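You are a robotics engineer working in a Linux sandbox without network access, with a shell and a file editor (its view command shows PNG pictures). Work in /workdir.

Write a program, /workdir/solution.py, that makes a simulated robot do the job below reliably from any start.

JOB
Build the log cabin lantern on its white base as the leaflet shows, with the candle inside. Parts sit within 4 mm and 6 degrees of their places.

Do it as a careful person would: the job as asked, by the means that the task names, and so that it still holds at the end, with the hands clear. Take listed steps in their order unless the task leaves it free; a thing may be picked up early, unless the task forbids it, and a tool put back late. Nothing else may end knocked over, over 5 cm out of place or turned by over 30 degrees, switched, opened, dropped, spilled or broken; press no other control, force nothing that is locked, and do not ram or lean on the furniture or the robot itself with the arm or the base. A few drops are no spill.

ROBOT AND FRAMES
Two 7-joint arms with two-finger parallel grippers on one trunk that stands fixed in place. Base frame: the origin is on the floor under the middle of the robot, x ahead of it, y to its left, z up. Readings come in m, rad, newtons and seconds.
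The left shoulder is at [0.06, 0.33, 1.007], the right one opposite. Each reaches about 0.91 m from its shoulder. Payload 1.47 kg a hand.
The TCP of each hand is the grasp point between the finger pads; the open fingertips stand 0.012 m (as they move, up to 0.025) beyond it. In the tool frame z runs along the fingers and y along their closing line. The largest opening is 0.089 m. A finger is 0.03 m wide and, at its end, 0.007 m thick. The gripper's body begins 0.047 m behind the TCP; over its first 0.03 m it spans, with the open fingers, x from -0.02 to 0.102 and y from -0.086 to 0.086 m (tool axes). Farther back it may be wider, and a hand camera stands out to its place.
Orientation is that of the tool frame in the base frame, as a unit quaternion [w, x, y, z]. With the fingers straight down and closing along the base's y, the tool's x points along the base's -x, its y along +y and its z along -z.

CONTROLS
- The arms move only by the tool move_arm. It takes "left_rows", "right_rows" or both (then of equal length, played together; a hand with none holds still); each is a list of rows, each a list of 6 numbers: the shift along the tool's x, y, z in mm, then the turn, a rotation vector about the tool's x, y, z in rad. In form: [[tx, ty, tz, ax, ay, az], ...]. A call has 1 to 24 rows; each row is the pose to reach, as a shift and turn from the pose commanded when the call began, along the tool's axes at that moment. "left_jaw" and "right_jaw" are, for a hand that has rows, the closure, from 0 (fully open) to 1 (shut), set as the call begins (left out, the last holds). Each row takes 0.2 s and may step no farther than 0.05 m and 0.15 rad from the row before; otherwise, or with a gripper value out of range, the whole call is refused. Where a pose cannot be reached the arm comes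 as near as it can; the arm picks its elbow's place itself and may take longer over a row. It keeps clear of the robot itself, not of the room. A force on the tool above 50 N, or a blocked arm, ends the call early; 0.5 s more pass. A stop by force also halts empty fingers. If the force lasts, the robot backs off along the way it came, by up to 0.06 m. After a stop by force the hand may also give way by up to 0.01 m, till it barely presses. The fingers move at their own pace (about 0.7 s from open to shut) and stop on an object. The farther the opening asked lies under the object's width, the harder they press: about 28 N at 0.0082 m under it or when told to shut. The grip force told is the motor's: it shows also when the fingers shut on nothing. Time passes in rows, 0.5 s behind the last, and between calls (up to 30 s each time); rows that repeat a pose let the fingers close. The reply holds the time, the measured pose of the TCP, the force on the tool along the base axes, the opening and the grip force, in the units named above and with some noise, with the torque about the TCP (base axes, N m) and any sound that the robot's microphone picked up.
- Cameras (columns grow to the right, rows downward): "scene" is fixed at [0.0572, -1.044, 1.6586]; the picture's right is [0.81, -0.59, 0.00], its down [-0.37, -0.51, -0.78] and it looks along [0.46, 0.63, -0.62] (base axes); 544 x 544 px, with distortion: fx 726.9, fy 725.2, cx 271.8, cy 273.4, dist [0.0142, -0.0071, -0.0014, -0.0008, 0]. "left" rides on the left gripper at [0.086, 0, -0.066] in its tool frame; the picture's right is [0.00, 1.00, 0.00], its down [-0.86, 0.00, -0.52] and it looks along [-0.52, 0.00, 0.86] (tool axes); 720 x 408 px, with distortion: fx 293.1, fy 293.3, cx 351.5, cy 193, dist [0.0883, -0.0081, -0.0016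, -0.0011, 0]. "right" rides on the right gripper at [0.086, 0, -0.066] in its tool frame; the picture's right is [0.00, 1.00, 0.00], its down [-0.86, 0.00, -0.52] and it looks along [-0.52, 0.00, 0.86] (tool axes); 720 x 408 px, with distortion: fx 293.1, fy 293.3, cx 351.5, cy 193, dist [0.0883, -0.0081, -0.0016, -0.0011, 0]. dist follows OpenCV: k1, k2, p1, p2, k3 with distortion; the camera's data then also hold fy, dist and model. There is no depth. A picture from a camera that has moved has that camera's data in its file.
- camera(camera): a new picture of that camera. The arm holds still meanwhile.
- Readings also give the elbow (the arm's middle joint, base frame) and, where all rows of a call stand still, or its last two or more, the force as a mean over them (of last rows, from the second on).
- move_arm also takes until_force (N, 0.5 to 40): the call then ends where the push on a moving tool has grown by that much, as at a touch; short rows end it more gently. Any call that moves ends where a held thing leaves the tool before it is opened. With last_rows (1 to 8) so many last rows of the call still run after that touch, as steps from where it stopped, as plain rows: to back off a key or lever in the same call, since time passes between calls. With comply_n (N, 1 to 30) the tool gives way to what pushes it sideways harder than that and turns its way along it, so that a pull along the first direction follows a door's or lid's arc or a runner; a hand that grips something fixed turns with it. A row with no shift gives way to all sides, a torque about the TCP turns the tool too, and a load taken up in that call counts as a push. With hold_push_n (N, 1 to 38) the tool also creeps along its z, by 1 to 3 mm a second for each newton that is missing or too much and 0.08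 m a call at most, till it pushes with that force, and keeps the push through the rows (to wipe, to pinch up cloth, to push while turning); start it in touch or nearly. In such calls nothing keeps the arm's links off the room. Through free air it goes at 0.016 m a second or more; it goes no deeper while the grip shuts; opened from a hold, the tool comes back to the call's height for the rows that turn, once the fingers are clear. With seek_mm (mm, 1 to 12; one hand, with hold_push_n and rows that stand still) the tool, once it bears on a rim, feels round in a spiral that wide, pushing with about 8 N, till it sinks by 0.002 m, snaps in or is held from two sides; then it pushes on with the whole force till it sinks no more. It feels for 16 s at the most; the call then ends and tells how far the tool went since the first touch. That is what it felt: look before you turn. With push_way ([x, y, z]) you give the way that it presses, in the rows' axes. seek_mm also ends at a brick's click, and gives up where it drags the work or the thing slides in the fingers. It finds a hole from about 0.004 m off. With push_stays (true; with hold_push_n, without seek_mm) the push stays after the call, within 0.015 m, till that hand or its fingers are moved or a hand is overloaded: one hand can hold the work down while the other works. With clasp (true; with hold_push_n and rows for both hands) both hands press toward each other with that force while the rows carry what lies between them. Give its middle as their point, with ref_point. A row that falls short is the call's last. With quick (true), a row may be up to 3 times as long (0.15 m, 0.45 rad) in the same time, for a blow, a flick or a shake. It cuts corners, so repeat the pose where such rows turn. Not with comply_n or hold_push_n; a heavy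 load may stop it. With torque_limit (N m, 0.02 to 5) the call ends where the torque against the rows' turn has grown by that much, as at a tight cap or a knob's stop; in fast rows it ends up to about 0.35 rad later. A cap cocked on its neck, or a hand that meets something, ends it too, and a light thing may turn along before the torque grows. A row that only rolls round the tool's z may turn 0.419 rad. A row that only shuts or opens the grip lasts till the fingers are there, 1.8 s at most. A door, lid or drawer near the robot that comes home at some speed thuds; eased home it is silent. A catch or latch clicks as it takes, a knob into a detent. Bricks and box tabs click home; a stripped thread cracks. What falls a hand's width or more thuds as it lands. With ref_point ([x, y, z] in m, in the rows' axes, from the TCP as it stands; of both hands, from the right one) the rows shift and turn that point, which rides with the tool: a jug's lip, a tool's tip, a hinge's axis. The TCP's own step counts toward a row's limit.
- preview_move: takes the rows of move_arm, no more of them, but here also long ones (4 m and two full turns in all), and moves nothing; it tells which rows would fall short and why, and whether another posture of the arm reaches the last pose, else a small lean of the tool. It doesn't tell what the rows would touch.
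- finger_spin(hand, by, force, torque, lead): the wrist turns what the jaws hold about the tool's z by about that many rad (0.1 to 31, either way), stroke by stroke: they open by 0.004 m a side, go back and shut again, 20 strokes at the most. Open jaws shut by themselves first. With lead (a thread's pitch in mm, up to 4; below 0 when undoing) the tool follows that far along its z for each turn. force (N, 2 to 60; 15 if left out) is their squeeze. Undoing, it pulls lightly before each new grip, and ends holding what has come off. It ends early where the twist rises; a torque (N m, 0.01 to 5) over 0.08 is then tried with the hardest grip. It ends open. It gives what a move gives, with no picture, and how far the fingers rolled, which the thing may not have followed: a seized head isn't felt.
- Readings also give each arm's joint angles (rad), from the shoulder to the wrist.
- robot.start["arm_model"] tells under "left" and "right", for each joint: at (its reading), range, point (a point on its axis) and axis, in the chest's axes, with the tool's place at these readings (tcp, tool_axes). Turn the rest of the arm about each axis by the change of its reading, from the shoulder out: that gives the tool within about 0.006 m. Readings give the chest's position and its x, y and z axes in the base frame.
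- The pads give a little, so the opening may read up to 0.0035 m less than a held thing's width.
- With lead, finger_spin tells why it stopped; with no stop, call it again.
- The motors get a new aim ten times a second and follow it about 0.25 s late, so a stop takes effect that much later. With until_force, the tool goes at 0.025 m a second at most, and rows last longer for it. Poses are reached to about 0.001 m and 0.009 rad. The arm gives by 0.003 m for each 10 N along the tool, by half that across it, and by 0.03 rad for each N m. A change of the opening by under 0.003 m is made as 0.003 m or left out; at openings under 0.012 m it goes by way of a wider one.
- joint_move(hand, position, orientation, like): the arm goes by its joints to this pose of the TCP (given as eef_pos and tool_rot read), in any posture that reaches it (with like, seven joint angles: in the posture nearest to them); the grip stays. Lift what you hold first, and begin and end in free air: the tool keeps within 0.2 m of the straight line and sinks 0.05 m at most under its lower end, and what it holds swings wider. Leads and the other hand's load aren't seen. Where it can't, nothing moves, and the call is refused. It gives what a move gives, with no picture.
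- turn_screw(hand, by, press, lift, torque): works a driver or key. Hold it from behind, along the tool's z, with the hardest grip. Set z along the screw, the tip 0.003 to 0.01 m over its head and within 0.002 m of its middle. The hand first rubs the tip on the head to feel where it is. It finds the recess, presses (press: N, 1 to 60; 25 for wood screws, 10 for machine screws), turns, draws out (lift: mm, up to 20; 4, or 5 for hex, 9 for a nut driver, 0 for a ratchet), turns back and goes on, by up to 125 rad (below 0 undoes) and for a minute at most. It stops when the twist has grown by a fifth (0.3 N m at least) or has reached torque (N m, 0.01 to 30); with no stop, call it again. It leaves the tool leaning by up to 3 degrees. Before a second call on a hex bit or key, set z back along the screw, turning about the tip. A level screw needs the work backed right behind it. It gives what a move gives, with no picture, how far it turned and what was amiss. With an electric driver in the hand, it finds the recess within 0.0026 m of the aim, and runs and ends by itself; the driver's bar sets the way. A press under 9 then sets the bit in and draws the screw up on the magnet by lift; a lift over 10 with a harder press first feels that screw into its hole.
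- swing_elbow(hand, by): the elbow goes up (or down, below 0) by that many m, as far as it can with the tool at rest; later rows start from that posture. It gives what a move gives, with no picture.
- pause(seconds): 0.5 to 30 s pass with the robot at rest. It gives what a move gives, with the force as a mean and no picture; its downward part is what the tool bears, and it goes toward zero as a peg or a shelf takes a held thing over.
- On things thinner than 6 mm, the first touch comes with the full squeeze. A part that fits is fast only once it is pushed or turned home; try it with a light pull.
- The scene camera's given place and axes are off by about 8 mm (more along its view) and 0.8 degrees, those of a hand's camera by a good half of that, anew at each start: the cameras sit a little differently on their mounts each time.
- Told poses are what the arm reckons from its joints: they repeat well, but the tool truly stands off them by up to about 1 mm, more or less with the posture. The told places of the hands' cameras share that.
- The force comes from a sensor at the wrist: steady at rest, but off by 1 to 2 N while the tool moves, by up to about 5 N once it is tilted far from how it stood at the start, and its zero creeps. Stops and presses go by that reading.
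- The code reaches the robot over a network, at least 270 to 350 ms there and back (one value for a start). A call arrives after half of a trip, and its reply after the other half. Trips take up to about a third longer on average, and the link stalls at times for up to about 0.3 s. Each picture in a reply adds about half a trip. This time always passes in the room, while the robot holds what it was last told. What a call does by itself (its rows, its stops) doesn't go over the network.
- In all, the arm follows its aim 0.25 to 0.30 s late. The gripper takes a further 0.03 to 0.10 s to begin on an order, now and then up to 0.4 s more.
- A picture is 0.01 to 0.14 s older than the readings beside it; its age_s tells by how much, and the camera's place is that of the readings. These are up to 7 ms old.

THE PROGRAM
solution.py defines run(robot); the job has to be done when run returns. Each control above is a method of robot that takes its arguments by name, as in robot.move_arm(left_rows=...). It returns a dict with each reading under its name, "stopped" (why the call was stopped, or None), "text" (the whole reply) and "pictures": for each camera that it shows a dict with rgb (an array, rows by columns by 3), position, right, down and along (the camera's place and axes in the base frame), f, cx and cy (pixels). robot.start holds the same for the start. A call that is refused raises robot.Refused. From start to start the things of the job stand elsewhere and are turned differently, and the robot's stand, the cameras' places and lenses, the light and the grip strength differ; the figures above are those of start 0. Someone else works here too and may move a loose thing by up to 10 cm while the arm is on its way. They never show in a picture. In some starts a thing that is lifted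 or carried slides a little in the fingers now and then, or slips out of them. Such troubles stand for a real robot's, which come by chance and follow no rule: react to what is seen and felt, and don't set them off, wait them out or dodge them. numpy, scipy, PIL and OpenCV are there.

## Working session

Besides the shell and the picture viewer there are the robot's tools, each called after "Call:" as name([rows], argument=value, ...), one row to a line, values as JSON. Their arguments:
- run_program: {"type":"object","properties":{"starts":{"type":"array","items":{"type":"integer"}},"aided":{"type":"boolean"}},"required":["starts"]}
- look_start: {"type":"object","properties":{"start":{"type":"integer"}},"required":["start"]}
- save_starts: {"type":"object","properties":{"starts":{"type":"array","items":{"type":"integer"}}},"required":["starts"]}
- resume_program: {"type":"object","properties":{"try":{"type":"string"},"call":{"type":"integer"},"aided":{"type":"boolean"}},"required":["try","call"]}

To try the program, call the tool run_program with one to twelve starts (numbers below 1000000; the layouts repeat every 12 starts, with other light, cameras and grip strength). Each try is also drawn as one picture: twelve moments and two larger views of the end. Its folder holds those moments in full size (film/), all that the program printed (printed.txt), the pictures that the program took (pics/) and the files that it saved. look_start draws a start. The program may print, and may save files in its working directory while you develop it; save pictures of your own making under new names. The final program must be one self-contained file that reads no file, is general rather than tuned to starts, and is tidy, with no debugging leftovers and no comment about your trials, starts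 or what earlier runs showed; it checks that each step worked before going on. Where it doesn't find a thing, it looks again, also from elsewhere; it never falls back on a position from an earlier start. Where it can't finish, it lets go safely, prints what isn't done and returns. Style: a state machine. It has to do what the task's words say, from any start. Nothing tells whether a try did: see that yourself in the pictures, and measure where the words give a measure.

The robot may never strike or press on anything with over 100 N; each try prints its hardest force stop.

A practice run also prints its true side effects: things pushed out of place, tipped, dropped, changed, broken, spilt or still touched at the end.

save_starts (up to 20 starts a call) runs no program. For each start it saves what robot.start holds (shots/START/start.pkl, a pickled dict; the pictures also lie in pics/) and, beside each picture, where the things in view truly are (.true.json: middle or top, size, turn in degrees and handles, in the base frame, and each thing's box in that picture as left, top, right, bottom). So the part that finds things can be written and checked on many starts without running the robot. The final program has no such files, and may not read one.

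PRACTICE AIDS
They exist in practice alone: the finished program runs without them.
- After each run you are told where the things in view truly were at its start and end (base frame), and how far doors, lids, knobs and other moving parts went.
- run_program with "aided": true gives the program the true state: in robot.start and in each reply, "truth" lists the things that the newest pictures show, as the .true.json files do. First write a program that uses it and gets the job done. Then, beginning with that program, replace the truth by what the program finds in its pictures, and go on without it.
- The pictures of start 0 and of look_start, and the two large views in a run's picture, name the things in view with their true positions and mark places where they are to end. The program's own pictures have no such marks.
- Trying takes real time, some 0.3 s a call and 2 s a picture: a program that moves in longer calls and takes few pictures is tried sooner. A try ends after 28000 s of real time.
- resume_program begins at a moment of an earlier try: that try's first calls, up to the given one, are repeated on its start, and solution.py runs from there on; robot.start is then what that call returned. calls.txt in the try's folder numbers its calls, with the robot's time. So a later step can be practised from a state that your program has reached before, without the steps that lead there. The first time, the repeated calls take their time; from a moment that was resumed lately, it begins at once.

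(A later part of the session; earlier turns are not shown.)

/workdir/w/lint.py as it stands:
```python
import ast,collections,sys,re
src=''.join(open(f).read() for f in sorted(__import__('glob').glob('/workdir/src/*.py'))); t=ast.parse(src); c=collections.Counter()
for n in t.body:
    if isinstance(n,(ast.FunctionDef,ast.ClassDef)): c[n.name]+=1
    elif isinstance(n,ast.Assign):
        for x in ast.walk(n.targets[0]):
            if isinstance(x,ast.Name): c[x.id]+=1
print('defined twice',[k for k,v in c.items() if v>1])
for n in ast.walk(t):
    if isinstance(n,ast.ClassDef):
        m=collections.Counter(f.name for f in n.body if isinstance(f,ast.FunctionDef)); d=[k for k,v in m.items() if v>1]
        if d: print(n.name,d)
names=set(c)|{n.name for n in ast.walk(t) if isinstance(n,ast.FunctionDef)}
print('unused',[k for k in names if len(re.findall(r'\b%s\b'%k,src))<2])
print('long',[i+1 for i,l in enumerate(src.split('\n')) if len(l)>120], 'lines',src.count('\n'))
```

```bash
cd /workdir && ls && wc -l src/* && cat mk.sh && ls -d runs/* 2>/dev/null | tail -12; ls | head -50
```

```text
dev
mk.sh
pics
runs
shots
solution.py
src
start0
w
   220 src/a_geometry.py
   137 src/b_parts.py
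   173 src/c_holds.py
   123 src/d_chain.py
   245 src/e_picture.py
   355 src/f_search.py
    86 src/g_arm.py
   359 src/h_plan.py
   685 src/i_job.py
  2383 total
#!/bin/bash
cd /workdir; if [ "$1" = final ]; then cat src/*.py > solution.py; else cat src/*.py dev/hooks.py $1 > solution.py; fi; python3 -c "import ast;ast.parse(open('solution.py').read())"
python3 w/lint.py
runs/029_start12
runs/029_start16
runs/029_start17
runs/029_start20
runs/030_start100
runs/030_start101
runs/030_start102
runs/030_start103
runs/030_start104
runs/030_start105
runs/030_start106
runs/030_start107
dev
mk.sh
pics
runs
shots
solution.py
src
start0
w
```

```bash
cd /workdir && cat src/i_job.py
```

```text
# --------------------------------------------------------------------------------------
# The job: a state machine. Each state does its step, checks it and gives the next state
# --------------------------------------------------------------------------------------

HOVER = 17  # how high over its seat a part is lined up
BASE_LIMIT = 750  # up to this x of the base, the arms reach all the seats
FLAT = spread((1.5, 1.5, 0.15), (0.1, 0.1, 1.5))
FREE = spread(1.0, (3, 1, 1))
SEATED = spread((0.5, 0.5, 0.2), (0.4, 0.15, 0.3))
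SLIDE = spread((3, 0.2, 3), (0.7, 5, 0.5))


class Stuck(Exception):
    """The job cannot go on."""


def sits(part, place, slack=1.0):
    """Whether a part is at a place, whichever way round it lies."""
    twin = nearest_twin(part.kind, place, part.pose)
    points = part.shape.middle + 0.75 * (part.shape.corners - part.shape.middle)
    off = apply(part.pose, points) - apply(twin, points)
    highest = 2.9 if part.kind in ("board", *ROUND) else 2.2
    return np.linalg.norm(off, axis=1).max() < 3.2 * slack and np.abs(off[:, 2]).max() < highest * slack


def lies_flat(part):
    return part.pose[2, 2] > 0.9995 and part.pose[2, 3] < TABLE + 1


def footprint(thing, x, y):
    return apply(thing.pose, box(x, y, [0]))[[0, 2, 3, 1], :2]


class Job:
    def __init__(self, robot):
        self.robot = robot
        self.arms = [Arm(robot, "left"), Arm(robot, "right")]
        self.steps = leaflet_steps()
        self.seats = [seat for step in self.steps for seat in step]
        self.base, self.mat, self.leaflet = None, None, None
        self.loose, self.lost = [], []
        self.seat, self.plan, self.held, self.watchers, self.final = None, None, None, [], False
        self.tries, self.failed, self.inspected = Counter(), [], []

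    def run(self):
        state = self.survey
        try:
            while state:
                state = state()
        except (Stuck, self.robot.Refused) as trouble:
            print("Stopped:", trouble)
            self.let_go()
        missing = [seat.kind for seat in self.seats if seat.part is None]
        print("Not in place: " + ", ".join(missing) if missing else "The lantern is built.")

    # What is known ---------------------------------------------------------------------

    @property
    def seated(self):
        return [seat.part for seat in self.seats if seat.part]

    @property
    def things(self):
        return [thing for thing in (self.base, self.leaflet, *self.seated, *self.loose) if thing]

    def besides(self, part):
        return [thing for thing in self.things if thing is not part]

    def other(self, arm):
        return self.arms[arm is self.arms[0]]

    def place_of(self, seat):
        """The seat's pose, shifted and turned as the parts that bear it are."""
        place, points, shifts = self.base.pose @ seat.local, [], []
        for under in (under for under in seat.on if under.part):
            meant = nearest_twin(under.kind, self.base.pose @ under.local, under.part.pose)
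            points.append(apply(inverse(place), under.part.middle) * EX)
            moved = apply(under.part.pose @ inverse(meant), apply(place, points[-1]))
            shifts.append(apply(inverse(place), moved) - points[-1])
        if not points:
            return place
        share = 0.5 if seat.kind.endswith("log") else 1.0
        yaw = (shifts[0][1] - shifts[-1][1]) / (points[0][0] - points[-1][0]) if len(points) > 1 else 0
        return place @ from_twist(share * np.r_[np.mean(shifts, axis=0)[:2], 0, 0, 0, yaw])

    def on_mat(self, points):
        result = within(points, self.mat)
        if self.leaflet:
            result &= ~within(points, footprint(self.leaflet, (12, 400), (-215, 215)))
        return result

    def bears(self, seat):
        return any(other.part and seat in other.on for other in self.seats)

    def seat_part(self, seat, part):
        self.loose.remove(part)
        seat.part = part
        part.ride(self.base)
        part.anchor()

    def unseat(self, part):
        part.ride(None)
        for seat in self.seats:
            if seat.part is part:
                seat.part = None
                self.loose.append(part)
        self.inspected = [other for other in self.inspected if other is not part]

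    def lose(self, part):
        self.unseat(part)
        self.loose.remove(part)
        self.lost.append(part)
        self.held = None if self.held is part else self.held

    # Moving and looking ------------------------------------------------------------------

    def travel(self, arm, joints):
        """Takes the arm to a posture by a free way. Gives whether it got there."""
        load = self.held if self.held and self.held.carrier is arm.grip else None
        room, ends = Room(self.besides(load) + [self.other(arm).body()]), (arm.joints, joints)
        wide, narrow = Router(room, arm, load, 18), Router(room, arm, load, 10)
        for stop in wide.route(*ends) or narrow.route(*ends) or narrow.roundabout(*ends) or []:
            if arm.swing(stop):
                return False
        distance, angle = apart(arm.tool.pose, arm.chain.place(joints)[0])
        return distance < 12 and angle < 8

    def park(self, arm):
        if apart(arm.tool.pose, arm.park)[0] > 20:
            for _ in range(3):
                if self.travel(arm, arm.chain.posture(arm.park, arm.joints, 0.1)[0]):
                    return
                arm.go(shifted(arm.tool.pose, (-10, 0, 40)), 4, until_force=10)
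            raise Stuck(f"the {arm.name} arm cannot get out of the way")

    def look_from(self, arm, views):
        """Pictures from those of the views (eye, target, yaw) that the arm can get to."""
        self.park(self.other(arm))
        pictures = []
        for view in views:
            joints = arm.chain.posture(arm.view(*view), arm.joints, 0.1)[0]
            if joints is not None and self.travel(arm, joints):
                if arm.opening < WIDEST - 10 and Room(self.things).gap(arm.tool.pose, hand_solids(WIDEST)) > 15:
                    arm.set_opening(WIDEST)
                pictures.append(arm.look(self.other(arm)))
                pictures[-1].read_colours(self.things)
        return pictures

    def look_all_over(self, arm, shift=0):
        side, y = arm.side, 35 * (arm.side - 1) + shift
        return self.look_from(arm, [((520, 300 * side + y, 1060), (570, 300 * side + y, TABLE), 0),
                                    ((700, 430 * side + y, 1020), (720, 300 * side + y, TABLE), -70 * side),
                                    ((660, 390 * side + y, 1060), (750, 380 * side + y, TABLE), 0),
                                    ((640, 130 * side + y, 1020), (730, 80 * side + y, TABLE), -20 * side)])

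    def look_round(self, point):
        """Pictures of a point from above and from the sides."""
        point, pictures = np.r_[point[:2], min(point[2], TABLE + 60)], []
        x, y = np.clip(point[0] - 70, 480, 690), point[1]
        for arm in sorted(self.arms, key=lambda arm: np.linalg.norm(arm.tool.pose[:3, 3] - point)):
            if y * arm.side > -220:
                pictures += self.look_from(arm, [((x, y + 40 * arm.side, 1070), point, 0),
                                                 ((x + 40, y + 170 * arm.side, 1030), point, -65 * arm.side),
                                                 ((x - 130, y + 90 * arm.side, 1000), point, -22 * arm.side)])
        return pictures

    def look_at_cabin(self, arm):
        """Pictures of the cabin from the front and from the arm's side."""
        middle = apply(self.base.pose @ CABIN, 70 * EZ)
        return self.look_from(arm, [(middle + (-215, 10 * arm.side, 130), middle, 0),
                                    (middle + (-120, 190 * arm.side, 140), middle, -58 * arm.side)])

    def sharpen(self, pictures, reaches=(5, 3, 2, 1.5), doubtful=()):
        """Fits the hands' poses and all known things to the pictures."""
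        free = {picture.tool: spread(1.0, 0.12) for picture in pictures}
        free[self.base] = spread((1, 1, 0.1), (0.03, 0.03, 0.3))
        free.update({part: FREE if part in doubtful else SEATED for part in self.seated})
        for part in self.loose:
            free[part] = FLAT if lies_flat(part) else FREE
        if self.held:
            arm = next(arm for arm in self.arms if arm.grip is self.held.carrier)
            free.update({self.held: spread(0.2, (1, 0.1, 0.1)), arm.grip: SLIDE, arm.tool: spread(1.0, 0.12)})
        fit(pictures, self.besides(self.leaflet), free, reaches, self.things)

    def check_base(self, pictures):
        """Where the base has been shifted, follows it with all that is built on it."""
        base, built, was = self.base, [self.base, *self.seated], self.base.pose
        judge = Search(pictures, self.besides(base))
        support = judge.support(base)
        if support.edges > 0.45 or support.seen < 0.12:
            return
        places = np.array([was @ pose((x, y, 0)) @ turn(EZ, yaw) for x, y, yaw in
                           box(range(-100, 101, 20), range(-100, 101, 20), range(-24, 25, 8))])
        search = Search(pictures, [thing for thing in self.things if thing not in built])
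        scores = 3 * search.colour_score(base.shape, places, 500)[0]
        scores += sum(search.colour_score(part.shape, places @ part.local, 60)[0] for part in self.seated) / len(built)
        results = [(max(support.edges + 0.25, 0.6), was)]
        for place in [was, *places[np.argsort(-scores)[:6]]]:
            base.put(place)
            fit(pictures, built, {base: spread((12, 12, 0.1), (0.02, 0.02, 6))}, (20, 14, 9, 6, 4, 3, 2), search.known)
            results.append((judge.support(base).edges, base.pose))
        base.put(max(results, key=lambda result: result[0])[1])

    def check_neighbours(self, pictures):
        """Counts as lost the loose parts that should show in the pictures and do not."""
        things = self.things
        middles = np.array([thing.middle for thing in things])
        odds, areas = sum(picture.agreement(things) * (np.linalg.norm(middles - picture.pose[:3, 3], axis=1) < 550)
                          for picture in pictures)
        for thing, total, area in zip(things, odds, areas):
            if thing in self.loose and thing is not self.held and area > 120 and total < -0.1 * area:
                if Search(pictures, self.besides(thing)).support(thing).absent:
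                    self.lose(thing)

    def check_cabin(self, pictures):
        """From the top down, takes back as loose or lost what does not sit right."""
        for seat in reversed(self.seats):
            if seat.part and not self.bears(seat):
                part, known = seat.part, seat.part in self.inspected
                support = self.trace(pictures, part, spread(2, 2), gain=0.25 if known else 0.1)
                if support.absent and not (known and (support.colour > -0.1 or support.edges > 0.4)):
                    self.lose(part)
                elif not sits(part, self.place_of(seat), 1.15 if known else 1):
                    self.unseat(part)
        for part in self.seated:
            part.anchor()

    def take_in(self, pictures, reaches=(5, 3, 2, 1.5), doubtful=()):
        if not pictures:
            raise Stuck("the camera cannot be brought to where it has to look")
        self.sharpen(pictures, reaches, doubtful)
        was = self.base.pose
        self.check_base(pictures)
        if apart(was, self.base.pose)[0] > 0.5:
            self.sharpen(pictures, reaches, doubtful)

    def trace(self, pictures, part, sizes, pivot=None, gain=0.04):
        """Gives a part's support. Where that is poor, the part is first sought near by: some times
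        these sizes of twist about the pivot away."""
        search = Search(pictures, self.besides(part))
        support, place = search.support(part), part.pose
        for scale in (1, 2.5, 5):
            if support.edges > 0.6 or support.seen < 0.15:
                break
            trial = Thing(part.kind, place)
            search.align(trial, scale * sizes, pivot)
            fit(pictures, [trial], {trial: spread(0.5, 0.7)}, (3, 2, 1.5), search.known)
            if search.support(trial).worth > support.worth + gain + 0.02 * scale:
                part.put(trial.pose)
                part.nominal = None
                self.sharpen(pictures, (3, 2, 1.5))
                support = search.support(part)
        return support

    def observe(self, arms, part):
        """Takes a picture with each of the arms, fits everything to them, and gives the support of one part."""
        sizes, pivot = spread((3, 3, 0), (0, 0, 2)) if lies_flat(part) else spread(1.6, 1.8), None
        if part is self.held:
            sizes, pivot = spread((3, 0.1, 3), (1, 4, 0.3)), inverse(part.local)
        pictures = [arm.look(self.other(arm)) for arm in arms]
        for picture in pictures:
            picture.read_colours(self.things)
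        self.take_in(pictures)
        support = self.trace(pictures, part, sizes, pivot, 0.02)
        self.check_neighbours(pictures)
        return support

    def observe_held(self):
        """Sees whether the part has slid in the fingers.

        Its own hand's camera judges its distance poorly, so from that alone a slight change is not believed.
        """
        arm, part = self.plan.arm, self.held
        grip, local = arm.grip.local, part.local
        support = self.observe(self.watchers, part)
        change = to_twist(arm.grip.local @ part.local @ inverse(grip @ local) @ grip)[:3] - grip[:3, 3]
        sight = unit(grip[:3, 3] - CAMERA[:3, 3])
        across, angle = np.linalg.norm(np.cross(change, sight)), apart(arm.grip.local @ part.local, grip @ local)[1]
        if self.watchers == [arm] and across < 1.2 and abs(change @ sight) < 2.5 and angle < 2:
            arm.grip.local, part.local = grip, local
        return support

    def post_watchers(self, place):
        """A hand does not see a board that it holds by the faces, nor the ridge's notches.
        For those, the other hand comes to watch the place."""
        plan, helper, target, views = self.plan, self.other(self.plan.arm), place[:3, 3], []
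        if plan.part.kind == "board" and abs(plan.hold[2, 1]) > 0.9:
            views = [((-back, aside, 230), 0, yaw) for back, aside, yaw in box((90, 130), (110, 160), (40, 70, 0))]
        elif plan.part.kind == "ridge" and self.held and self.final:
            views = [((-210, aside, up), 25, aside / 4) for up in (95, 130) for aside in (20, 80, 140)]
        self.watchers = [plan.arm]
        for (x, y, z), below, yaw in views:
            view = helper.view(target + (x, y * helper.side, z), target - below * EZ, -yaw * helper.side)
            joints, strain = helper.chain.posture(view, helper.joints, 0.1)
            if strain < 4 and self.travel(helper, joints):
                self.watchers = [plan.arm, helper] if below else [helper]
                break

    # States -----------------------------------------------------------------------------
< truncated lines 302-380 >
...return self.inspect
        if not empty:
            return self.finish
        if self.base.pose[0, 3] > BASE_LIMIT and self.tries[self.base] < 4:
            self.tries[self.base] += 1
            self.plan, self.final = self.planner(self.base).slid(BASE_LIMIT - 20), False
            return self.approach if self.plan else self.choose
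        self.seat = max(empty, key=lambda seat: round(self.place_of(seat)[0, 3] / 30))
        self.tries[self.seat] += 1
        if self.tries[self.seat] > 16:
            raise Stuck(f"the {self.seat.kind} does not get to its seat")
        for seat, part in itertools.product([self.seat] if self.seat.kind == "board" else empty, self.loose):
            if part.kind == seat.kind and sits(part, self.place_of(seat)):
                self.seat_part(seat, part)
                return self.choose
        strays = self.strays()
        parts = strays[-1:] or [part for part in self.loose if part.kind == self.seat.kind]
        self.plan, self.final = None, False
        if parts[0].kind == self.seat.kind and len(strays) < 2:
            self.plan_seating(parts, empty)
        self.plan = self.plan or self.plan_clearing(parts, strays)
        if self.plan is None:
            raise Stuck(f"no way was found to move a {parts[0].kind}")
        return self.approach

    def strays(self):
        """The loose parts that lie on the base, the cabin or one another, the highest last."""
        outline = footprint(self.base, (-145, 145), (-85, 85))
        found = [part for part in self.loose
                 if within(apply(part.pose, part.shape.cloud), outline, 5).any() or not at_rest(part, [])]
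        return sorted(found, key=lambda part: part.middle[2])

    def planner(self, part, shun=None):
        return Planner(self.arms, part, self.besides(part), self.mat, self.failed, shun)

    def plan_seating(self, parts, empty):
        """Plans to take one of the parts to the seat: at once, or else by way of another place."""
        place, planners = self.place_of(self.seat), [self.planner(part) for part in parts]
        spare = [self.place_of(seat) for seat in empty if seat is not self.seat and seat.kind == "board"]
        direct = cheapest(planner.direct(planner.part.pose, place) for planner in planners)
        self.final = direct is not None
        self.plan = direct or cheapest(planner.staged(place, spare) for planner in planners)

    def plan_clearing(self, parts, strays):
        """A transfer that makes one of the parts easier to take, or else takes away what is in their way."""
        movable = self.loose + [seat.part for seat in self.seats if strays and seat.part and not self.bears(seat)]
        gaps = {other: min(Room([other]).gap(part.pose, part.shape.solids, 110, False) for part in parts)
                for other in movable if other not in parts and not self.tries[other]}
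        awkward = [part for part in parts if (part in strays or not lies_flat(part)) and self.tries[part] < 3]
        for part in awkward + sorted((other for other in gaps if gaps[other] < 100), key=gaps.get):
            planner = self.planner(part, None if part in parts else parts[0].middle)
            plan = planner.aside() or planner.handed() or planner.nearer()
            if plan:
                self.tries[part] += 1
                self.unseat(part)
                return plan
        return None

    def reach(self, plan):
        """Brings the hand near the part, opened a little wider than that. Gives whether it got there."""
        arm, opening = plan.arm, min(plan.width + PLAY, WIDEST)
        if arm.opening > opening + 3:
            arm.set_opening(opening)
        if not self.travel(arm, plan.pick.empty_joints):
            self.failed.append(plan)
            return False
        if arm.opening < opening - 3:
            arm.set_opening(opening)
        return True

    def close_on(self, plan):
        """Takes the part. Gives whether, by the opening, that is between the fingers; if not, backs off."""
        arm, part, tool = plan.arm, plan.part, plan.part.pose @ plan.hold
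        above = tool @ inverse(plan.pick.tool) @ plan.pick.empty
        stopped = arm.follow([above] + line_of(above, tool, 3.5), plan.width + PLAY, until_force=8)
        if not stopped and apart(arm.tool.pose, tool)[0] > 2:
            arm.go(tool, 1.5, until_force=8)
        if apart(arm.tool.pose, tool)[0] < 3:
            arm.set_opening(0)
            if abs(arm.opening + 0.4 - plan.width) < 2.5:
                miss = to_twist(inverse(arm.tool.pose) @ tool) * [1, 0, 1, 0, 1, 0]
                arm.grip.local = pose((0, 0, fingertip(plan.width) - 8))
                part.put(arm.tool.pose @ from_twist(miss) @ inverse(plan.hold))
                part.ride(arm.grip)
                self.held = part
                return True
            arm.set_opening(plan.width + PLAY)
        arm.go(above, 10)
        self.failed.append(plan)
        return False

    def open_and_back_off(self):
        plan, arm, self.held = self.plan, self.plan.arm, None
        arm.set_opening(plan.width + PLAY)
        arm.go(shifted(arm.tool.pose, (plan.drop.empty - plan.drop.tool)[:3, 3]), 8)

    def approach(self):
        """Brings the hand near the part, and sees whether that still lies where it was."""
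        plan, arm, part = self.plan, self.plan.arm, self.plan.part
        self.park(self.other(arm))
        if not self.reach(plan):
            self.park(arm)
            return self.choose
        planned = plan.pick.tool @ inverse(plan.hold)
        self.post_watchers(planned)
        support = self.observe(self.watchers, part)
        distance, angle = apart(planned, part.pose)
        moved = distance > 4 or angle > 5
        if part in self.loose and (support.absent or (moved and support.edges < 0.45)):
            self.lose(part)
        if self.lost or moved:
            return self.choose
        return self.slide if part is self.base else self.grasp

    def slide(self):
        """Draws the base, which stands too far away, nearer by the candle's ring, and sees where it has got to."""
        plan, arm, was = self.plan, self.plan.arm, self.base.pose
        if self.close_on(plan):
            start = arm.tool.pose
            arm.go(shifted(start, (plan.goal - was)[:3, 3]), 5, until_force=20)
            self.base.ride(None)
            self.base.put(shifted(was, (arm.tool.pose - start)[:3, 3] * [1, 1, 0]))
            self.open_and_back_off()
        self.inspected = []
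        return self.inspect

    def grasp(self):
        self.park(self.other(self.plan.arm))
        if self.close_on(self.plan):
            return self.carry
        self.lose(self.plan.part)
        return self.search

    def holding(self):
        return self.plan.arm.opening > 2.5

    def carry(self):
        plan, arm = self.plan, self.plan.arm
        arm.go(shifted(arm.tool.pose, plan.pick.loaded[:3, 3] - plan.pick.tool[:3, 3]), 8)
        arrived = self.holding() and self.travel(arm, plan.drop.loaded_joints)
        if not self.holding():
            return self.dropped
        if not arrived:
            return self.put_back
        self.post_watchers(plan.goal)
        return self.hand_over if plan.drop.aloft else self.line_up

    def hand_over(self):
        """The other hand takes the part out of the first one, by a hold with which it can be set upright."""
        first, part, giver, taker = self.plan, self.held, self.plan.arm, self.other(self.plan.arm)
        self.observe_held()
        for _ in range(4):
            second = first.planner.taken_over(taker, part.pose, giver.body()) if self.holding() else None
            if second and self.reach(second):
                planned = part.pose
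                seen = not self.observe([taker], part).absent
                if seen and max(apart(planned, part.pose)) < 5 and self.close_on(second):
                    giver.set_opening(first.width + PLAY)
                    giver.go(giver.tool.pose @ inverse(first.drop.tool) @ first.drop.empty, 8)
                    self.plan = second
                    self.park(giver)
                    return self.carry
            giver.set_opening(0)
        return self.put_back if self.holding() else self.dropped

    def dropped(self):
        self.lose(self.held)
        return self.search

    def goal(self):
        """The tool's pose at which the held part, as it lies in the fingers, is at its goal."""
        place = self.place_of(self.seat) if self.final else self.plan.goal
        in_hand = inverse(self.plan.arm.tool.pose) @ self.held.pose
        return nearest_twin(self.held.kind, place, self.held.pose) @ inverse(in_hand)

    def line_up(self):
        """Sees how the part lies in the fingers, and brings it right over its goal.
        One that has slid too far is put back."""
        arm = self.plan.arm
        for _ in range(5):
            if abs(arm.opening - self.plan.width) > 5 or self.observe_held().absent:
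                break
            over = shifted(self.goal(), HOVER * EZ)
            distance, angle = apart(arm.tool.pose, over)
            if np.linalg.norm((over - arm.tool.pose)[:2, 3]) > 35 or angle > 30:
                break
            if distance < 1.8 and angle < 0.8:
                return self.lower
            above = shifted(over, max(arm.tool.pose[2, 3] - over[2, 3], 0) * EZ)
            arm.follow(line_of(arm.tool.pose, above, 8) + line_of(above, over, 4), until_force=8)
            if not self.holding():
                return self.dropped
        return self.put_back

    def descend(self, tool):
        """Lowers the held part toward the tool's pose till it bears. Gives how far above it that is."""
        arm = self.plan.arm
        top = shifted(tool, max(arm.tool.pose[2, 3] - tool[2, 3], 0) * EZ)
        arm.follow([top] + line_of(top, shifted(tool, (-3.5 if self.final else -8) * EZ), 1.5), until_force=5)
        return arm.tool.pose[2, 3] - tool[2, 3]

    def rub(self, tool, way, size):
        """Slides the held part to and fro under a light push, so that it drops in where it had caught."""
        arm = self.plan.arm
        pressed = shifted(tool, (arm.tool.pose[2, 3] - tool[2, 3] - 1.3) * EZ)
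        arm.follow([shifted(pressed, size * np.sin(angle) * way) for angle in np.linspace(0, 2 * np.pi, 13)])
        return self.descend(tool)

    def lower(self):
        """Lowers the part till it bears, and works it in where it has caught on a rim."""
        arm, part, tool = self.plan.arm, self.held, self.goal()
        height = self.descend(tool)
        along, across = part.pose[:3, :2].T
        for way, size in ((across, 1.8), (along, 2.0), (across, 2.8), (along, 2.8)):
            if self.holding() and self.final and (height > 3.5 or (height > 1.6 and size <= 2)):
                height = self.rub(tool, way, size)
        caught = height > 3.5
        if self.final and part.kind == "ridge" and not caught and not self.seen_seated():
            self.rub(tool, along, 2.6)
            caught = not self.seen_seated()
        if not self.holding():
            return self.dropped
        if caught:
            arm.go(shifted(tool, LIFT * EZ), 6)
            self.tries[self.seat] += 1
            return self.line_up if self.tries[self.seat] % 4 else self.put_back
        return self.centre if self.final and part.kind not in ("board", *ROUND) else self.release

    def seen_seated(self):
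        """Whether the held part shows in its seat; one that turns in the fingers can seem so by its height alone."""
        self.observe_held()
        return sits(self.held, self.place_of(self.seat), 0.85)

    def centre(self):
        """The joints of the cabin have play: draws the seated part, and the stack with it, to the middle of that."""
        arm, part = self.plan.arm, self.held
        off = (apply(self.base.pose @ self.seat.local, part.shape.middle) - part.middle) * [1, 1, 0]
        if np.linalg.norm(off) > 1.1:
            arm.go(shifted(arm.tool.pose, off), 0.7, until_force=8)
        return self.release

    def put_back(self):
        """Sets the held part down: where it came from, or on the mat if it came from the other hand."""
        plan, arm = self.plan, self.plan.arm
        self.failed.append(plan)
        self.inspected = [part for part in self.inspected if all(part is not seat.part for seat in self.seat.on)]
        self.park(self.other(arm))
        if not plan.pick.aloft:
            plan.goal, plan.drop, self.final = plan.pick.tool @ inverse(plan.hold), plan.pick, False
        if not self.travel(arm, plan.drop.loaded_joints):
            if not self.holding():
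                return self.dropped
            raise Stuck(f"the {self.held.kind} cannot be set down")
        self.post_watchers(plan.goal)
        self.observe_held()
        arm.go(shifted(self.goal(), -3 * EZ), 2, until_force=5)
        return self.release

    def release(self):
        """Lets go, backs off, and sees whether the part lies as it should."""
        plan, part = self.plan, self.held
        place = nearest_twin(part.kind, self.place_of(self.seat) if self.final else plan.goal, part.pose)
        aside = apply(inverse(place), part.middle) - part.shape.middle
        part.ride(None)
        part.put(place @ pose(aside * [1, 1, 0]))
        self.open_and_back_off()
        if self.final:
            self.seat_part(self.seat, part)
        support = self.observe(self.watchers, part)
        part.nominal = part.local if self.final else None
        if part not in self.lost and (plan in self.failed or support.absent or not sits(part, place, 1.5)):
            self.lose(part)
        for other in list(self.loose):
            if other is not part and not at_rest(other, self.besides(other)):
                self.lose(other)
        return self.choose

    def inspect(self):
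        """Looks at the cabin from two sides, and sees whether its parts sit right."""
        pictures = self.look_at_cabin(self.plan.arm) or self.look_round(self.base.middle)
        self.take_in(pictures, (7, 5, 4, 3, 2, 1.5), [part for part in self.seated if part not in self.inspected])
        self.check_cabin(pictures)
        self.inspected = self.seated
        return self.choose

    def finish(self):
        for arm in self.arms:
            self.park(arm)

    def let_go(self):
        """Sets down what is held, and takes the hands away."""
        try:
            if self.held:
                arm = self.plan.arm
                arm.go(shifted(arm.tool.pose, (TABLE - self.held.middle[2]) * EZ), 3, until_force=5)
                arm.set_opening(self.plan.width + PLAY)
                self.held.ride(None)
                self.held = None
                arm.go(shifted(arm.tool.pose, LIFT * EZ), 8)
            self.finish()
        except (Stuck, self.robot.Refused) as trouble:
            print("The hands could not be parked:", trouble)


def run(robot):
    Job(robot).run()
```

```bash
cd /workdir && sed -n 298,384p src/i_job.py
```

```text
                self.watchers = [plan.arm, helper] if below else [helper]
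                break

    # States -----------------------------------------------------------------------------

    def survey(self):
        """Finds the cameras' true places, the mat, the base, the leaflet and the parts."""
        for shift in (0, 50, -50):
            pictures = []
            for arm in self.arms:
                new = self.look_all_over(arm, shift)
                if new and not shift:
                    find_mount(new[len(new) // 2])
                pictures += new
            self.mat = find_mat(pictures)
            self.base = None if self.mat is None else find_base(pictures, self.mat)
            if self.base:
                break
        else:
            raise Stuck("the base was not found")
        mounts = {arm.mount: spread((0.1, 0.1, 0.5), 0.5) for arm in self.arms}
        fit(pictures, [self.base], {**mounts, self.base: spread((8, 8, 0.3), (0.05, 0.05, 3))}, (6, 5, 4, 3, 2))
        self.leaflet = find_leaflet(pictures, self.mat, [self.base])
        self.lost = [Thing(seat.kind, self.base.pose) for seat in self.seats]
        for _ in range(4):
            self.gather(pictures, "upright", self.on_mat)
            free = {arm.mount: spread((0.3, 0.3, 0.5), 0.5) for arm in self.arms}
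            free.update({picture.tool: spread(0.7, 0.08) for picture in pictures})
            free.update({thing: FLAT for thing in self.besides(self.leaflet)})
            fit(pictures, self.besides(self.leaflet), free, (4, 3, 2, 1.5), self.things)
            if not self.lost:
                break
        return self.choose

    def gather(self, pictures, lying, allowed, hints=()):
        """Finds lost parts in the pictures."""
        kinds = [part.kind for part in self.lost]
        for found in Search(pictures, self.things).collect(kinds, allowed, lying, hints):
            kin = [part for part in self.lost if part.kind == found.kind]
            self.lost.remove(min(kin, key=lambda part: np.linalg.norm(part.middle - found.middle)))
            found.put(nearest_twin(found.kind, found.pose, np.eye(4)))
            for part in list(self.loose):
                if Room([part]).gap(found.pose, found.shape.solids, 0, False) < -5:
                    self.lose(part)
            self.loose.append(found)

    def search(self):
        """Looks for the lost parts: round where they last were, then all over the table."""
        tours = [lambda: self.look_round(self.lost[0].middle)]
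        tours += [lambda shift=shift: [p for arm in self.arms for p in self.look_all_over(arm, shift)]
                  for shift in (40, -40)]
        for tour in tours + tours[:1]:
            pictures = tour()
            if pictures:
                self.take_in(pictures)
                self.gather_all(pictures)
                self.check_neighbours(pictures)
                self.check_cabin(pictures)
                self.gather_all(pictures)
            if not self.lost:
                return self.choose
        raise Stuck("not found: " + ", ".join(part.kind for part in self.lost))

    def gather_all(self, pictures):
        """Seeks the lost parts in all the ways that they can lie, most closely where they last were."""
        def near(points):
            spans = [np.linalg.norm((points - part.middle)[..., :2], axis=-1) for part in self.lost]
            return self.on_mat(points) & (np.min(spans, axis=0) < 140)

        for lying, allowed, hints in (("upright", self.on_mat, ()), ("piled", near, self.lost),
                                      ("fallen", self.on_mat, ()), ("piled", near, ()),
                                      ("piled", self.on_mat, ()), ("piled", near, self.lost)):
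            if self.lost:
                self.gather(pictures, lying, allowed, hints)

    def choose(self):
        """Picks the next seat in the leaflet's order, a part for it and a way to get it there."""
        if self.lost:
            return self.search
        step = next((step for step in self.steps if not all(seat.part for seat in step)), [])
        empty = [seat for seat in step if not seat.part]
        if any(seat.part and seat.part not in self.inspected for seat in self.seats if seat not in step):
            return self.inspect
        if not empty:
            return self.finish
        if self.base.pose[0, 3] > BASE_LIMIT and self.tries[self.base] < 4:
            self.tries[self.base] += 1
```

```bash
cd /workdir && cat w/s.sh; cat dev/hooks.py; python3 w/sum.py 030_start103 | head -60
```

```text
#!/bin/bash
awk -v a=$2 -v b=$3 '$2>=a && $2<=b' /workdir/runs/$1/log.txt | sed 's/stopped in row [0-9]* ([a-z]* hand):/STOP/; s/slack.*\]//; s/  */ /g' | cut -c1-${4:-120}


# ---- development hooks ----
import pickle as _pk, time as _tm, traceback as _tb
np.set_printoptions(precision=1, suppress=True, linewidth=200, legacy='1.25')
_LOG = open('log.txt', 'w'); _STATE = {'t': 0, 'n': 0}; _SNAP = []
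def _log(*a): print('%4d %3d' % (_STATE['t'], _STATE['n']), *a, file=_LOG, flush=True)
def _tw(t): return to_twist(t) * [1, 1, 1, 57.3, 57.3, 57.3]
class _Robot:
    def __init__(s, r): s.r = r; s.start = r.start; s.Refused = r.Refused
    def __getattr__(s, name):
        def call(**kw):
            try: rep = getattr(s.r, name)(**kw)
            except s.r.Refused as e: _log('   REFUSED', name, str(e)[:200]); raise
            _STATE['n'] += 1; _STATE['t'] = rep.get('t', _STATE['t'])
            if name != 'camera':
                h = kw.get('hand') or ('left' if 'left_rows' in kw else 'right')
                odd = [l for l in rep['text'].split('\n') if any(w in l for w in ('reach', 'sound', 'Sound', 'short', 'thud', 'heard'))]
                _log('   ', name[:4], h[0], len(kw.get(h + '_rows', [])), 1000 * np.array(rep[h + '_eef_pos']), 'F', np.array(rep[h + '_force']), 'w%.1f' % (1000 * rep[h + '_grip_width']), (rep['stopped'] or '')[:90], *[o[:150] for o in odd])
            return rep
        return call
def _wrap_state(name):
    f = getattr(Job, name)
    def g(self):
        t0 = _tm.process_time(); _log(name.upper()); pre = [(s_, s_.part) for s_ in self.seats if s_.part]; was = list(self.inspected); nxt = f(self)
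        if name == 'choose' and nxt is not None and nxt.__name__ == 'approach':
            p = self.plan
            _log('  plan', p.part.kind, p.part.pose[:3, 3], 'final' if self.final else 'HAND' if p.drop.aloft else 'STAGE', p.goal[:3, 3], p.arm.name, 'z', np.round(10 * p.pick.tool[:3, 2]), np.round(10 * p.drop.tool[:3, 2]), 'w', p.width, 'at', p.hold[:3, 3], 'cost %.1f cpu %.1f' % (p.cost, _tm.process_time() - t0))
        if name == 'survey': _log('  survey', len(self.loose), [t.kind for t in self.lost], self.leaflet and self.leaflet.pose[:2, 3], [_tw(a.mount.local) for a in self.arms], 'cpu %.1f' % (_tm.process_time() - t0))
        if name == 'release' and self.seat.part: _log('  seated', self.seat.kind, _tw(inverse(nearest_twin(self.seat.kind, self.seat.local, self.seat.part.local)) @ self.seat.part.local))
        if name == 'inspect':
            for s_, p_ in pre:
                o = _tw(inverse(nearest_twin(p_.kind, self.place_of(s_), p_.pose)) @ p_.pose); u = Search(_STATE['pics'], self.besides(p_)).support(p_)
                if p_ not in was or s_.part is None or u.worth < 0.7 and u.seen > .2: _log('  insp', 'ok ' if s_.part else 'BAD', p_.kind, o, 'e%.2f c%.2f s%.2f' % (u.edges, u.colour, u.seen), 'abs %.1f' % np.linalg.norm(p_.middle - apply(self.base.pose @ s_.local, p_.shape.middle)))
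            _snap(self, _STATE['pics'])
        if name == 'choose': _pk.dump(_state(self), open('state_%03d.pkl' % _STATE['n'], 'wb'))
        return nxt
    g.__name__ = name; setattr(Job, name, g)
def _state(j):
    return dict(base=j.base.pose, leaflet=j.leaflet and j.leaflet.pose, mat=j.mat, loose=[(t.kind, t.pose) for t in j.loose], lost=[(t.kind, t.pose) for t in j.lost],
                seats=[s.part and s.part.local for s in j.seats], mounts=[a.mount.local for a in j.arms], joints=[a.joints for a in j.arms], tools=[a.tool.pose for a in j.arms], openings=[a.opening for a in j.arms])
for _n in [n for n in 'survey search choose approach grasp carry dropped line_up lower put_back release finish inspect centre hand_over slide'.split() if hasattr(Job, n)]: _wrap_state(_n)
_look = Arm.look
def _look2(self, other):
    p = _look(self, other); p.n = _STATE['n']; p.hand = self.name; p.opening = self.opening; return p
Arm.look = _look2
_sharpen = Job.sharpen
def _snap(self, pictures):
    for p in pictures: _SNAP.append(dict(n=p.n, hand=p.hand, told=p.tool.carrier.pose, tool=p.tool.local, mount=p.mount.local, opening=p.opening, things=[(t.kind, t.pose) for t in self.things], held=self.held and self.things.index(self.held)))
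    _pk.dump(_SNAP, open('snaps.pkl', 'wb'))
_observe = Job.observe
def _observe2(self, arms, part):
    hand = next((a for a in self.arms if part.carrier is a.grip), None); arm = arms[0]
    before = inverse(hand.tool.pose) @ part.pose if hand else part.pose; lost = list(self.lost); pics = []
    for a in arms: a.look = lambda o, a=a: (pics.append(Arm.look(a, o)), pics[-1])[1]
    s = _observe(self, arms, part)
    for a in arms: del a.look
    after = inverse(hand.tool.pose) @ part.pose if hand else part.pose
    _log('  see', part.kind, 'e%.2f c%.2f s%.2f' % (s.edges, s.colour, s.seen), 'moved', _tw(inverse(before) @ after), 'slack', arm.tool.pose[:3, 3] - arm.tool.carrier.pose[:3, 3], *['LOST ' + t.kind for t in self.lost if t not in lost])
    _snap(self, pics); return s
Job.observe = _observe2
_gather = Job.gather
def _gather2(self, pictures, lying, *a):
    n = len(self.loose); _gather(self, pictures, lying, *a)
    def sup(t): u = Search(pictures, self.besides(t)).support(t); return 'e%.2f c%.2f' % (u.edges, u.colour)
    _log('  gather', lying, [(t.kind, t.middle, t.pose[2, :3], sup(t)) for t in self.loose[n:]] if len(self.loose) - n < 4 else len(self.loose) - n)
    if len(self.loose) > n or _STATE.get('last') is not pictures: _snap(self, pictures)
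    _STATE['last'] = pictures
Job.gather = _gather2
_lf = Job.look_from
def _lf2(self, arm, views):
    _STATE['pics'] = _lf(self, arm, views)
    if len(_STATE['pics']) < len(views): _log('  VIEWS', len(_STATE['pics']), 'of', len(views))
    return _STATE['pics']
Job.look_from = _lf2
_cb = Job.check_base
def _cb2(self, pictures):
    was = self.base.pose; t0 = _tm.process_time(); _cb(self, pictures)
    if _tm.process_time() - t0 > 1.0 * len(pictures) or apart(was, self.base.pose)[0] > .1: _log('  BASE', _tw(inverse(was) @ self.base.pose))
Job.check_base = _cb2
_lose = Job.lose
def _lose2(self, part):
    _log('  lose', part.kind, part.pose[:3, 3]); _lose(self, part)
Job.lose = _lose2
_ds = Job.descend
def _ds2(self, tool):
    h = _ds(self, tool); _log('  height %.1f' % h); return h
Job.descend = _ds2
_route = Router.route
def _route2(self, a, b):
    t0 = _tm.process_time(); r = _route(self, a, b)
    if r is None or _tm.process_time() - t0 > 2: _log('  route', r and len(r), 'gaps %.1f %.1f cpu %.1f' % (self.gap(a), self.gap(b), _tm.process_time() - t0), a, b)
    return r
Router.route = _route2
def run(robot):
    job = Job(_Robot(robot))
    try: job.run()
    except Exception: _log(_tb.format_exc()); print(_tb.format_exc()[-600:])
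== 030_start103 1659 716  The lantern is built.
   302 138 plan pale log [749.3 241.4 739.5] final [671.4 -39.5 777.4] left z [ 0. -2. -10.] [ -0. -2. -10.] w 22.8 at [-3.1 -0. 28.5] cost 0.
     313 143 see pale log e0.37 c0.75 s0.77 moved [17.9 56.7 -0.4 0. -0.7 -0.5] 
     313 143 lose pale log [807.4 228.7 739.1]
     330 151 gather upright [('pale log', ([812.6, 191.3, 750.7]), ([-0., 0., 1.]), 'e0.72 c0.91')]
   549 253 plan gable [599.9 397. 739.8] final [723.5 29.9 810. ] left z [ 3. -0. -10.] [ 3. -0. -10.] w 22.2 at [-3.6 -0. 55.8] cost 0.2 cpu 
     572 263 see gable e0.82 c0.82 s1.00 moved [ 0.3 0.3 -5.3 0.1 -0.1 -0.1] 
   637 291 plan ridge [ 878.2 -295.3 739.2] STAGE [ 600. -340. 740.] right z [ 6. -1. -8.] [ 6. 0. -8.] w 8 at [-2.7 -4.7 55.6] cost 5.9 cpu 0
     666 303 BASE [-5. 52.3 -0. -0. -0. 14.1]
   674 307 plan ridge [ 599.6 -339.6 740. ] final [767.8 -36.9 861.2] left z [ 3. -6. -8.] [ 1. -6. -8.] w 18 at [-41.3 -0. 33.7] cost 1.2 cpu
     704 321 BASE [0. 0. 0. 0. 0. 0.]
     711 324 BASE [0. 0. 0. 0. 0. 0.]
      heights 14.1 13.8 14.2 13.8 14.3  742 334  ridge [ 59
     742 336 BASE [0. 0. 0. 0. 0. 0.]
     748 339 BASE [0. 0. 0. 0. 0. 0.]
      heights 14.2 14.3 14.4 14.0 14.0  778 349  ridge [ 59
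     778 349 PUT_BACK
     797 358 lose ridge [ 600.3 -340.5 739.2]
     811 365 REFUSED joint_move it found no way there; nothing moved
     817 367 gather upright [('ridge', ([ 600.5, -339.6, 759.5]), ([0., 0., 1.]), 'e0.65 c0.79')]
     817 367 lose gable [ 785.1 -106. 810.3]
     867 386 gather piled [('gable', ([ 806.6, -172.2, 789.2]), ([-0.3, 0. , -0.9]), 'e0.80 c0.66')]
   867 386 plan gable [748. 23. 809.9] STAGE [700. 160. 740.] left z [ 5. 1. -9.] [ 5. 0. -9.] w 22.2 at [-7.7 -0. 56.9] cost 0.9 cpu 0.1
     898 391 BASE [ 0. -7.4 -0. -0. 0. -0.1]
     924 403 lose dark log [712.2 -54.8 754.4]
     957 418 gather piled [('dark log', ([713.4, -55.7, 766.4]), ([-0. , 0.1, 1. ]), 'e0.61 c0.52')]
  1091 464 plan gable [ 795.4 -175.2 821.1] HAND [630. -31.2 908.7] right z [ 1. 0. -10.] [-1. 10. 1.] w 22.2 at [28.1 -0. 25. ] cost 15.2 cpu
    1124 474 HAND_OVER
  1165 494 plan gable [540.7 161.2 740. ] final [ 778.4 -113.2 810.1] right z [ -0. 3. -10.] [ 2. 1. -10.] w 22.2 at [-3.6 -0. 55.8] cost 0.6 
    1187 504 see gable e0.83 c0.76 s1.00 moved [ 0.1 0.1 -5.5 0.1 -0. -0.1] 
  1329 571 plan board [552.7 -90.3 739. ] STAGE [721.8 -54.1 847.1] left z [ -0. -2. -10.] [ 6. -0. -8.] w 14.0 at [ 0.6 0. 41.4] cost 19.1 cp
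    1351 581 see board e0.78 c0.64 s0.65 moved [-0.3 -0.2 -3.2 0.3 0.8 -0.2] 
  1408 607 plan board [ 746.2 -345.3 739.2] final [721.4 -53.6 847.2] right z [ 0. -2. -10.] [ 6. -0. -8.] w 14.0 at [-0.6 -0. 41.4] cost 0.2 
    1458 632 insp BAD board [-1.3 -0.9 -1.1 0.4 1.3 0. ] e0.48 c0.04 s0.07 abs 1.3
  1458 632 plan board [802.3 -35.7 846. ] final [801.8 -34.4 847.4] left z [ 6. -7. -3.] [ 6. -7. -3.] w 5.6 at [114.1 3.5 9.9] cost 3.2 cpu 0
    1488 643 see board e0.80 c0.19 s0.99 moved [ 0.2 -10. -1.7 -0.7 -0.6 4.9] 
      heights 1.7 1.5 1629 704  chimney [8
   worst seat 1.4 inspected 1.9
```

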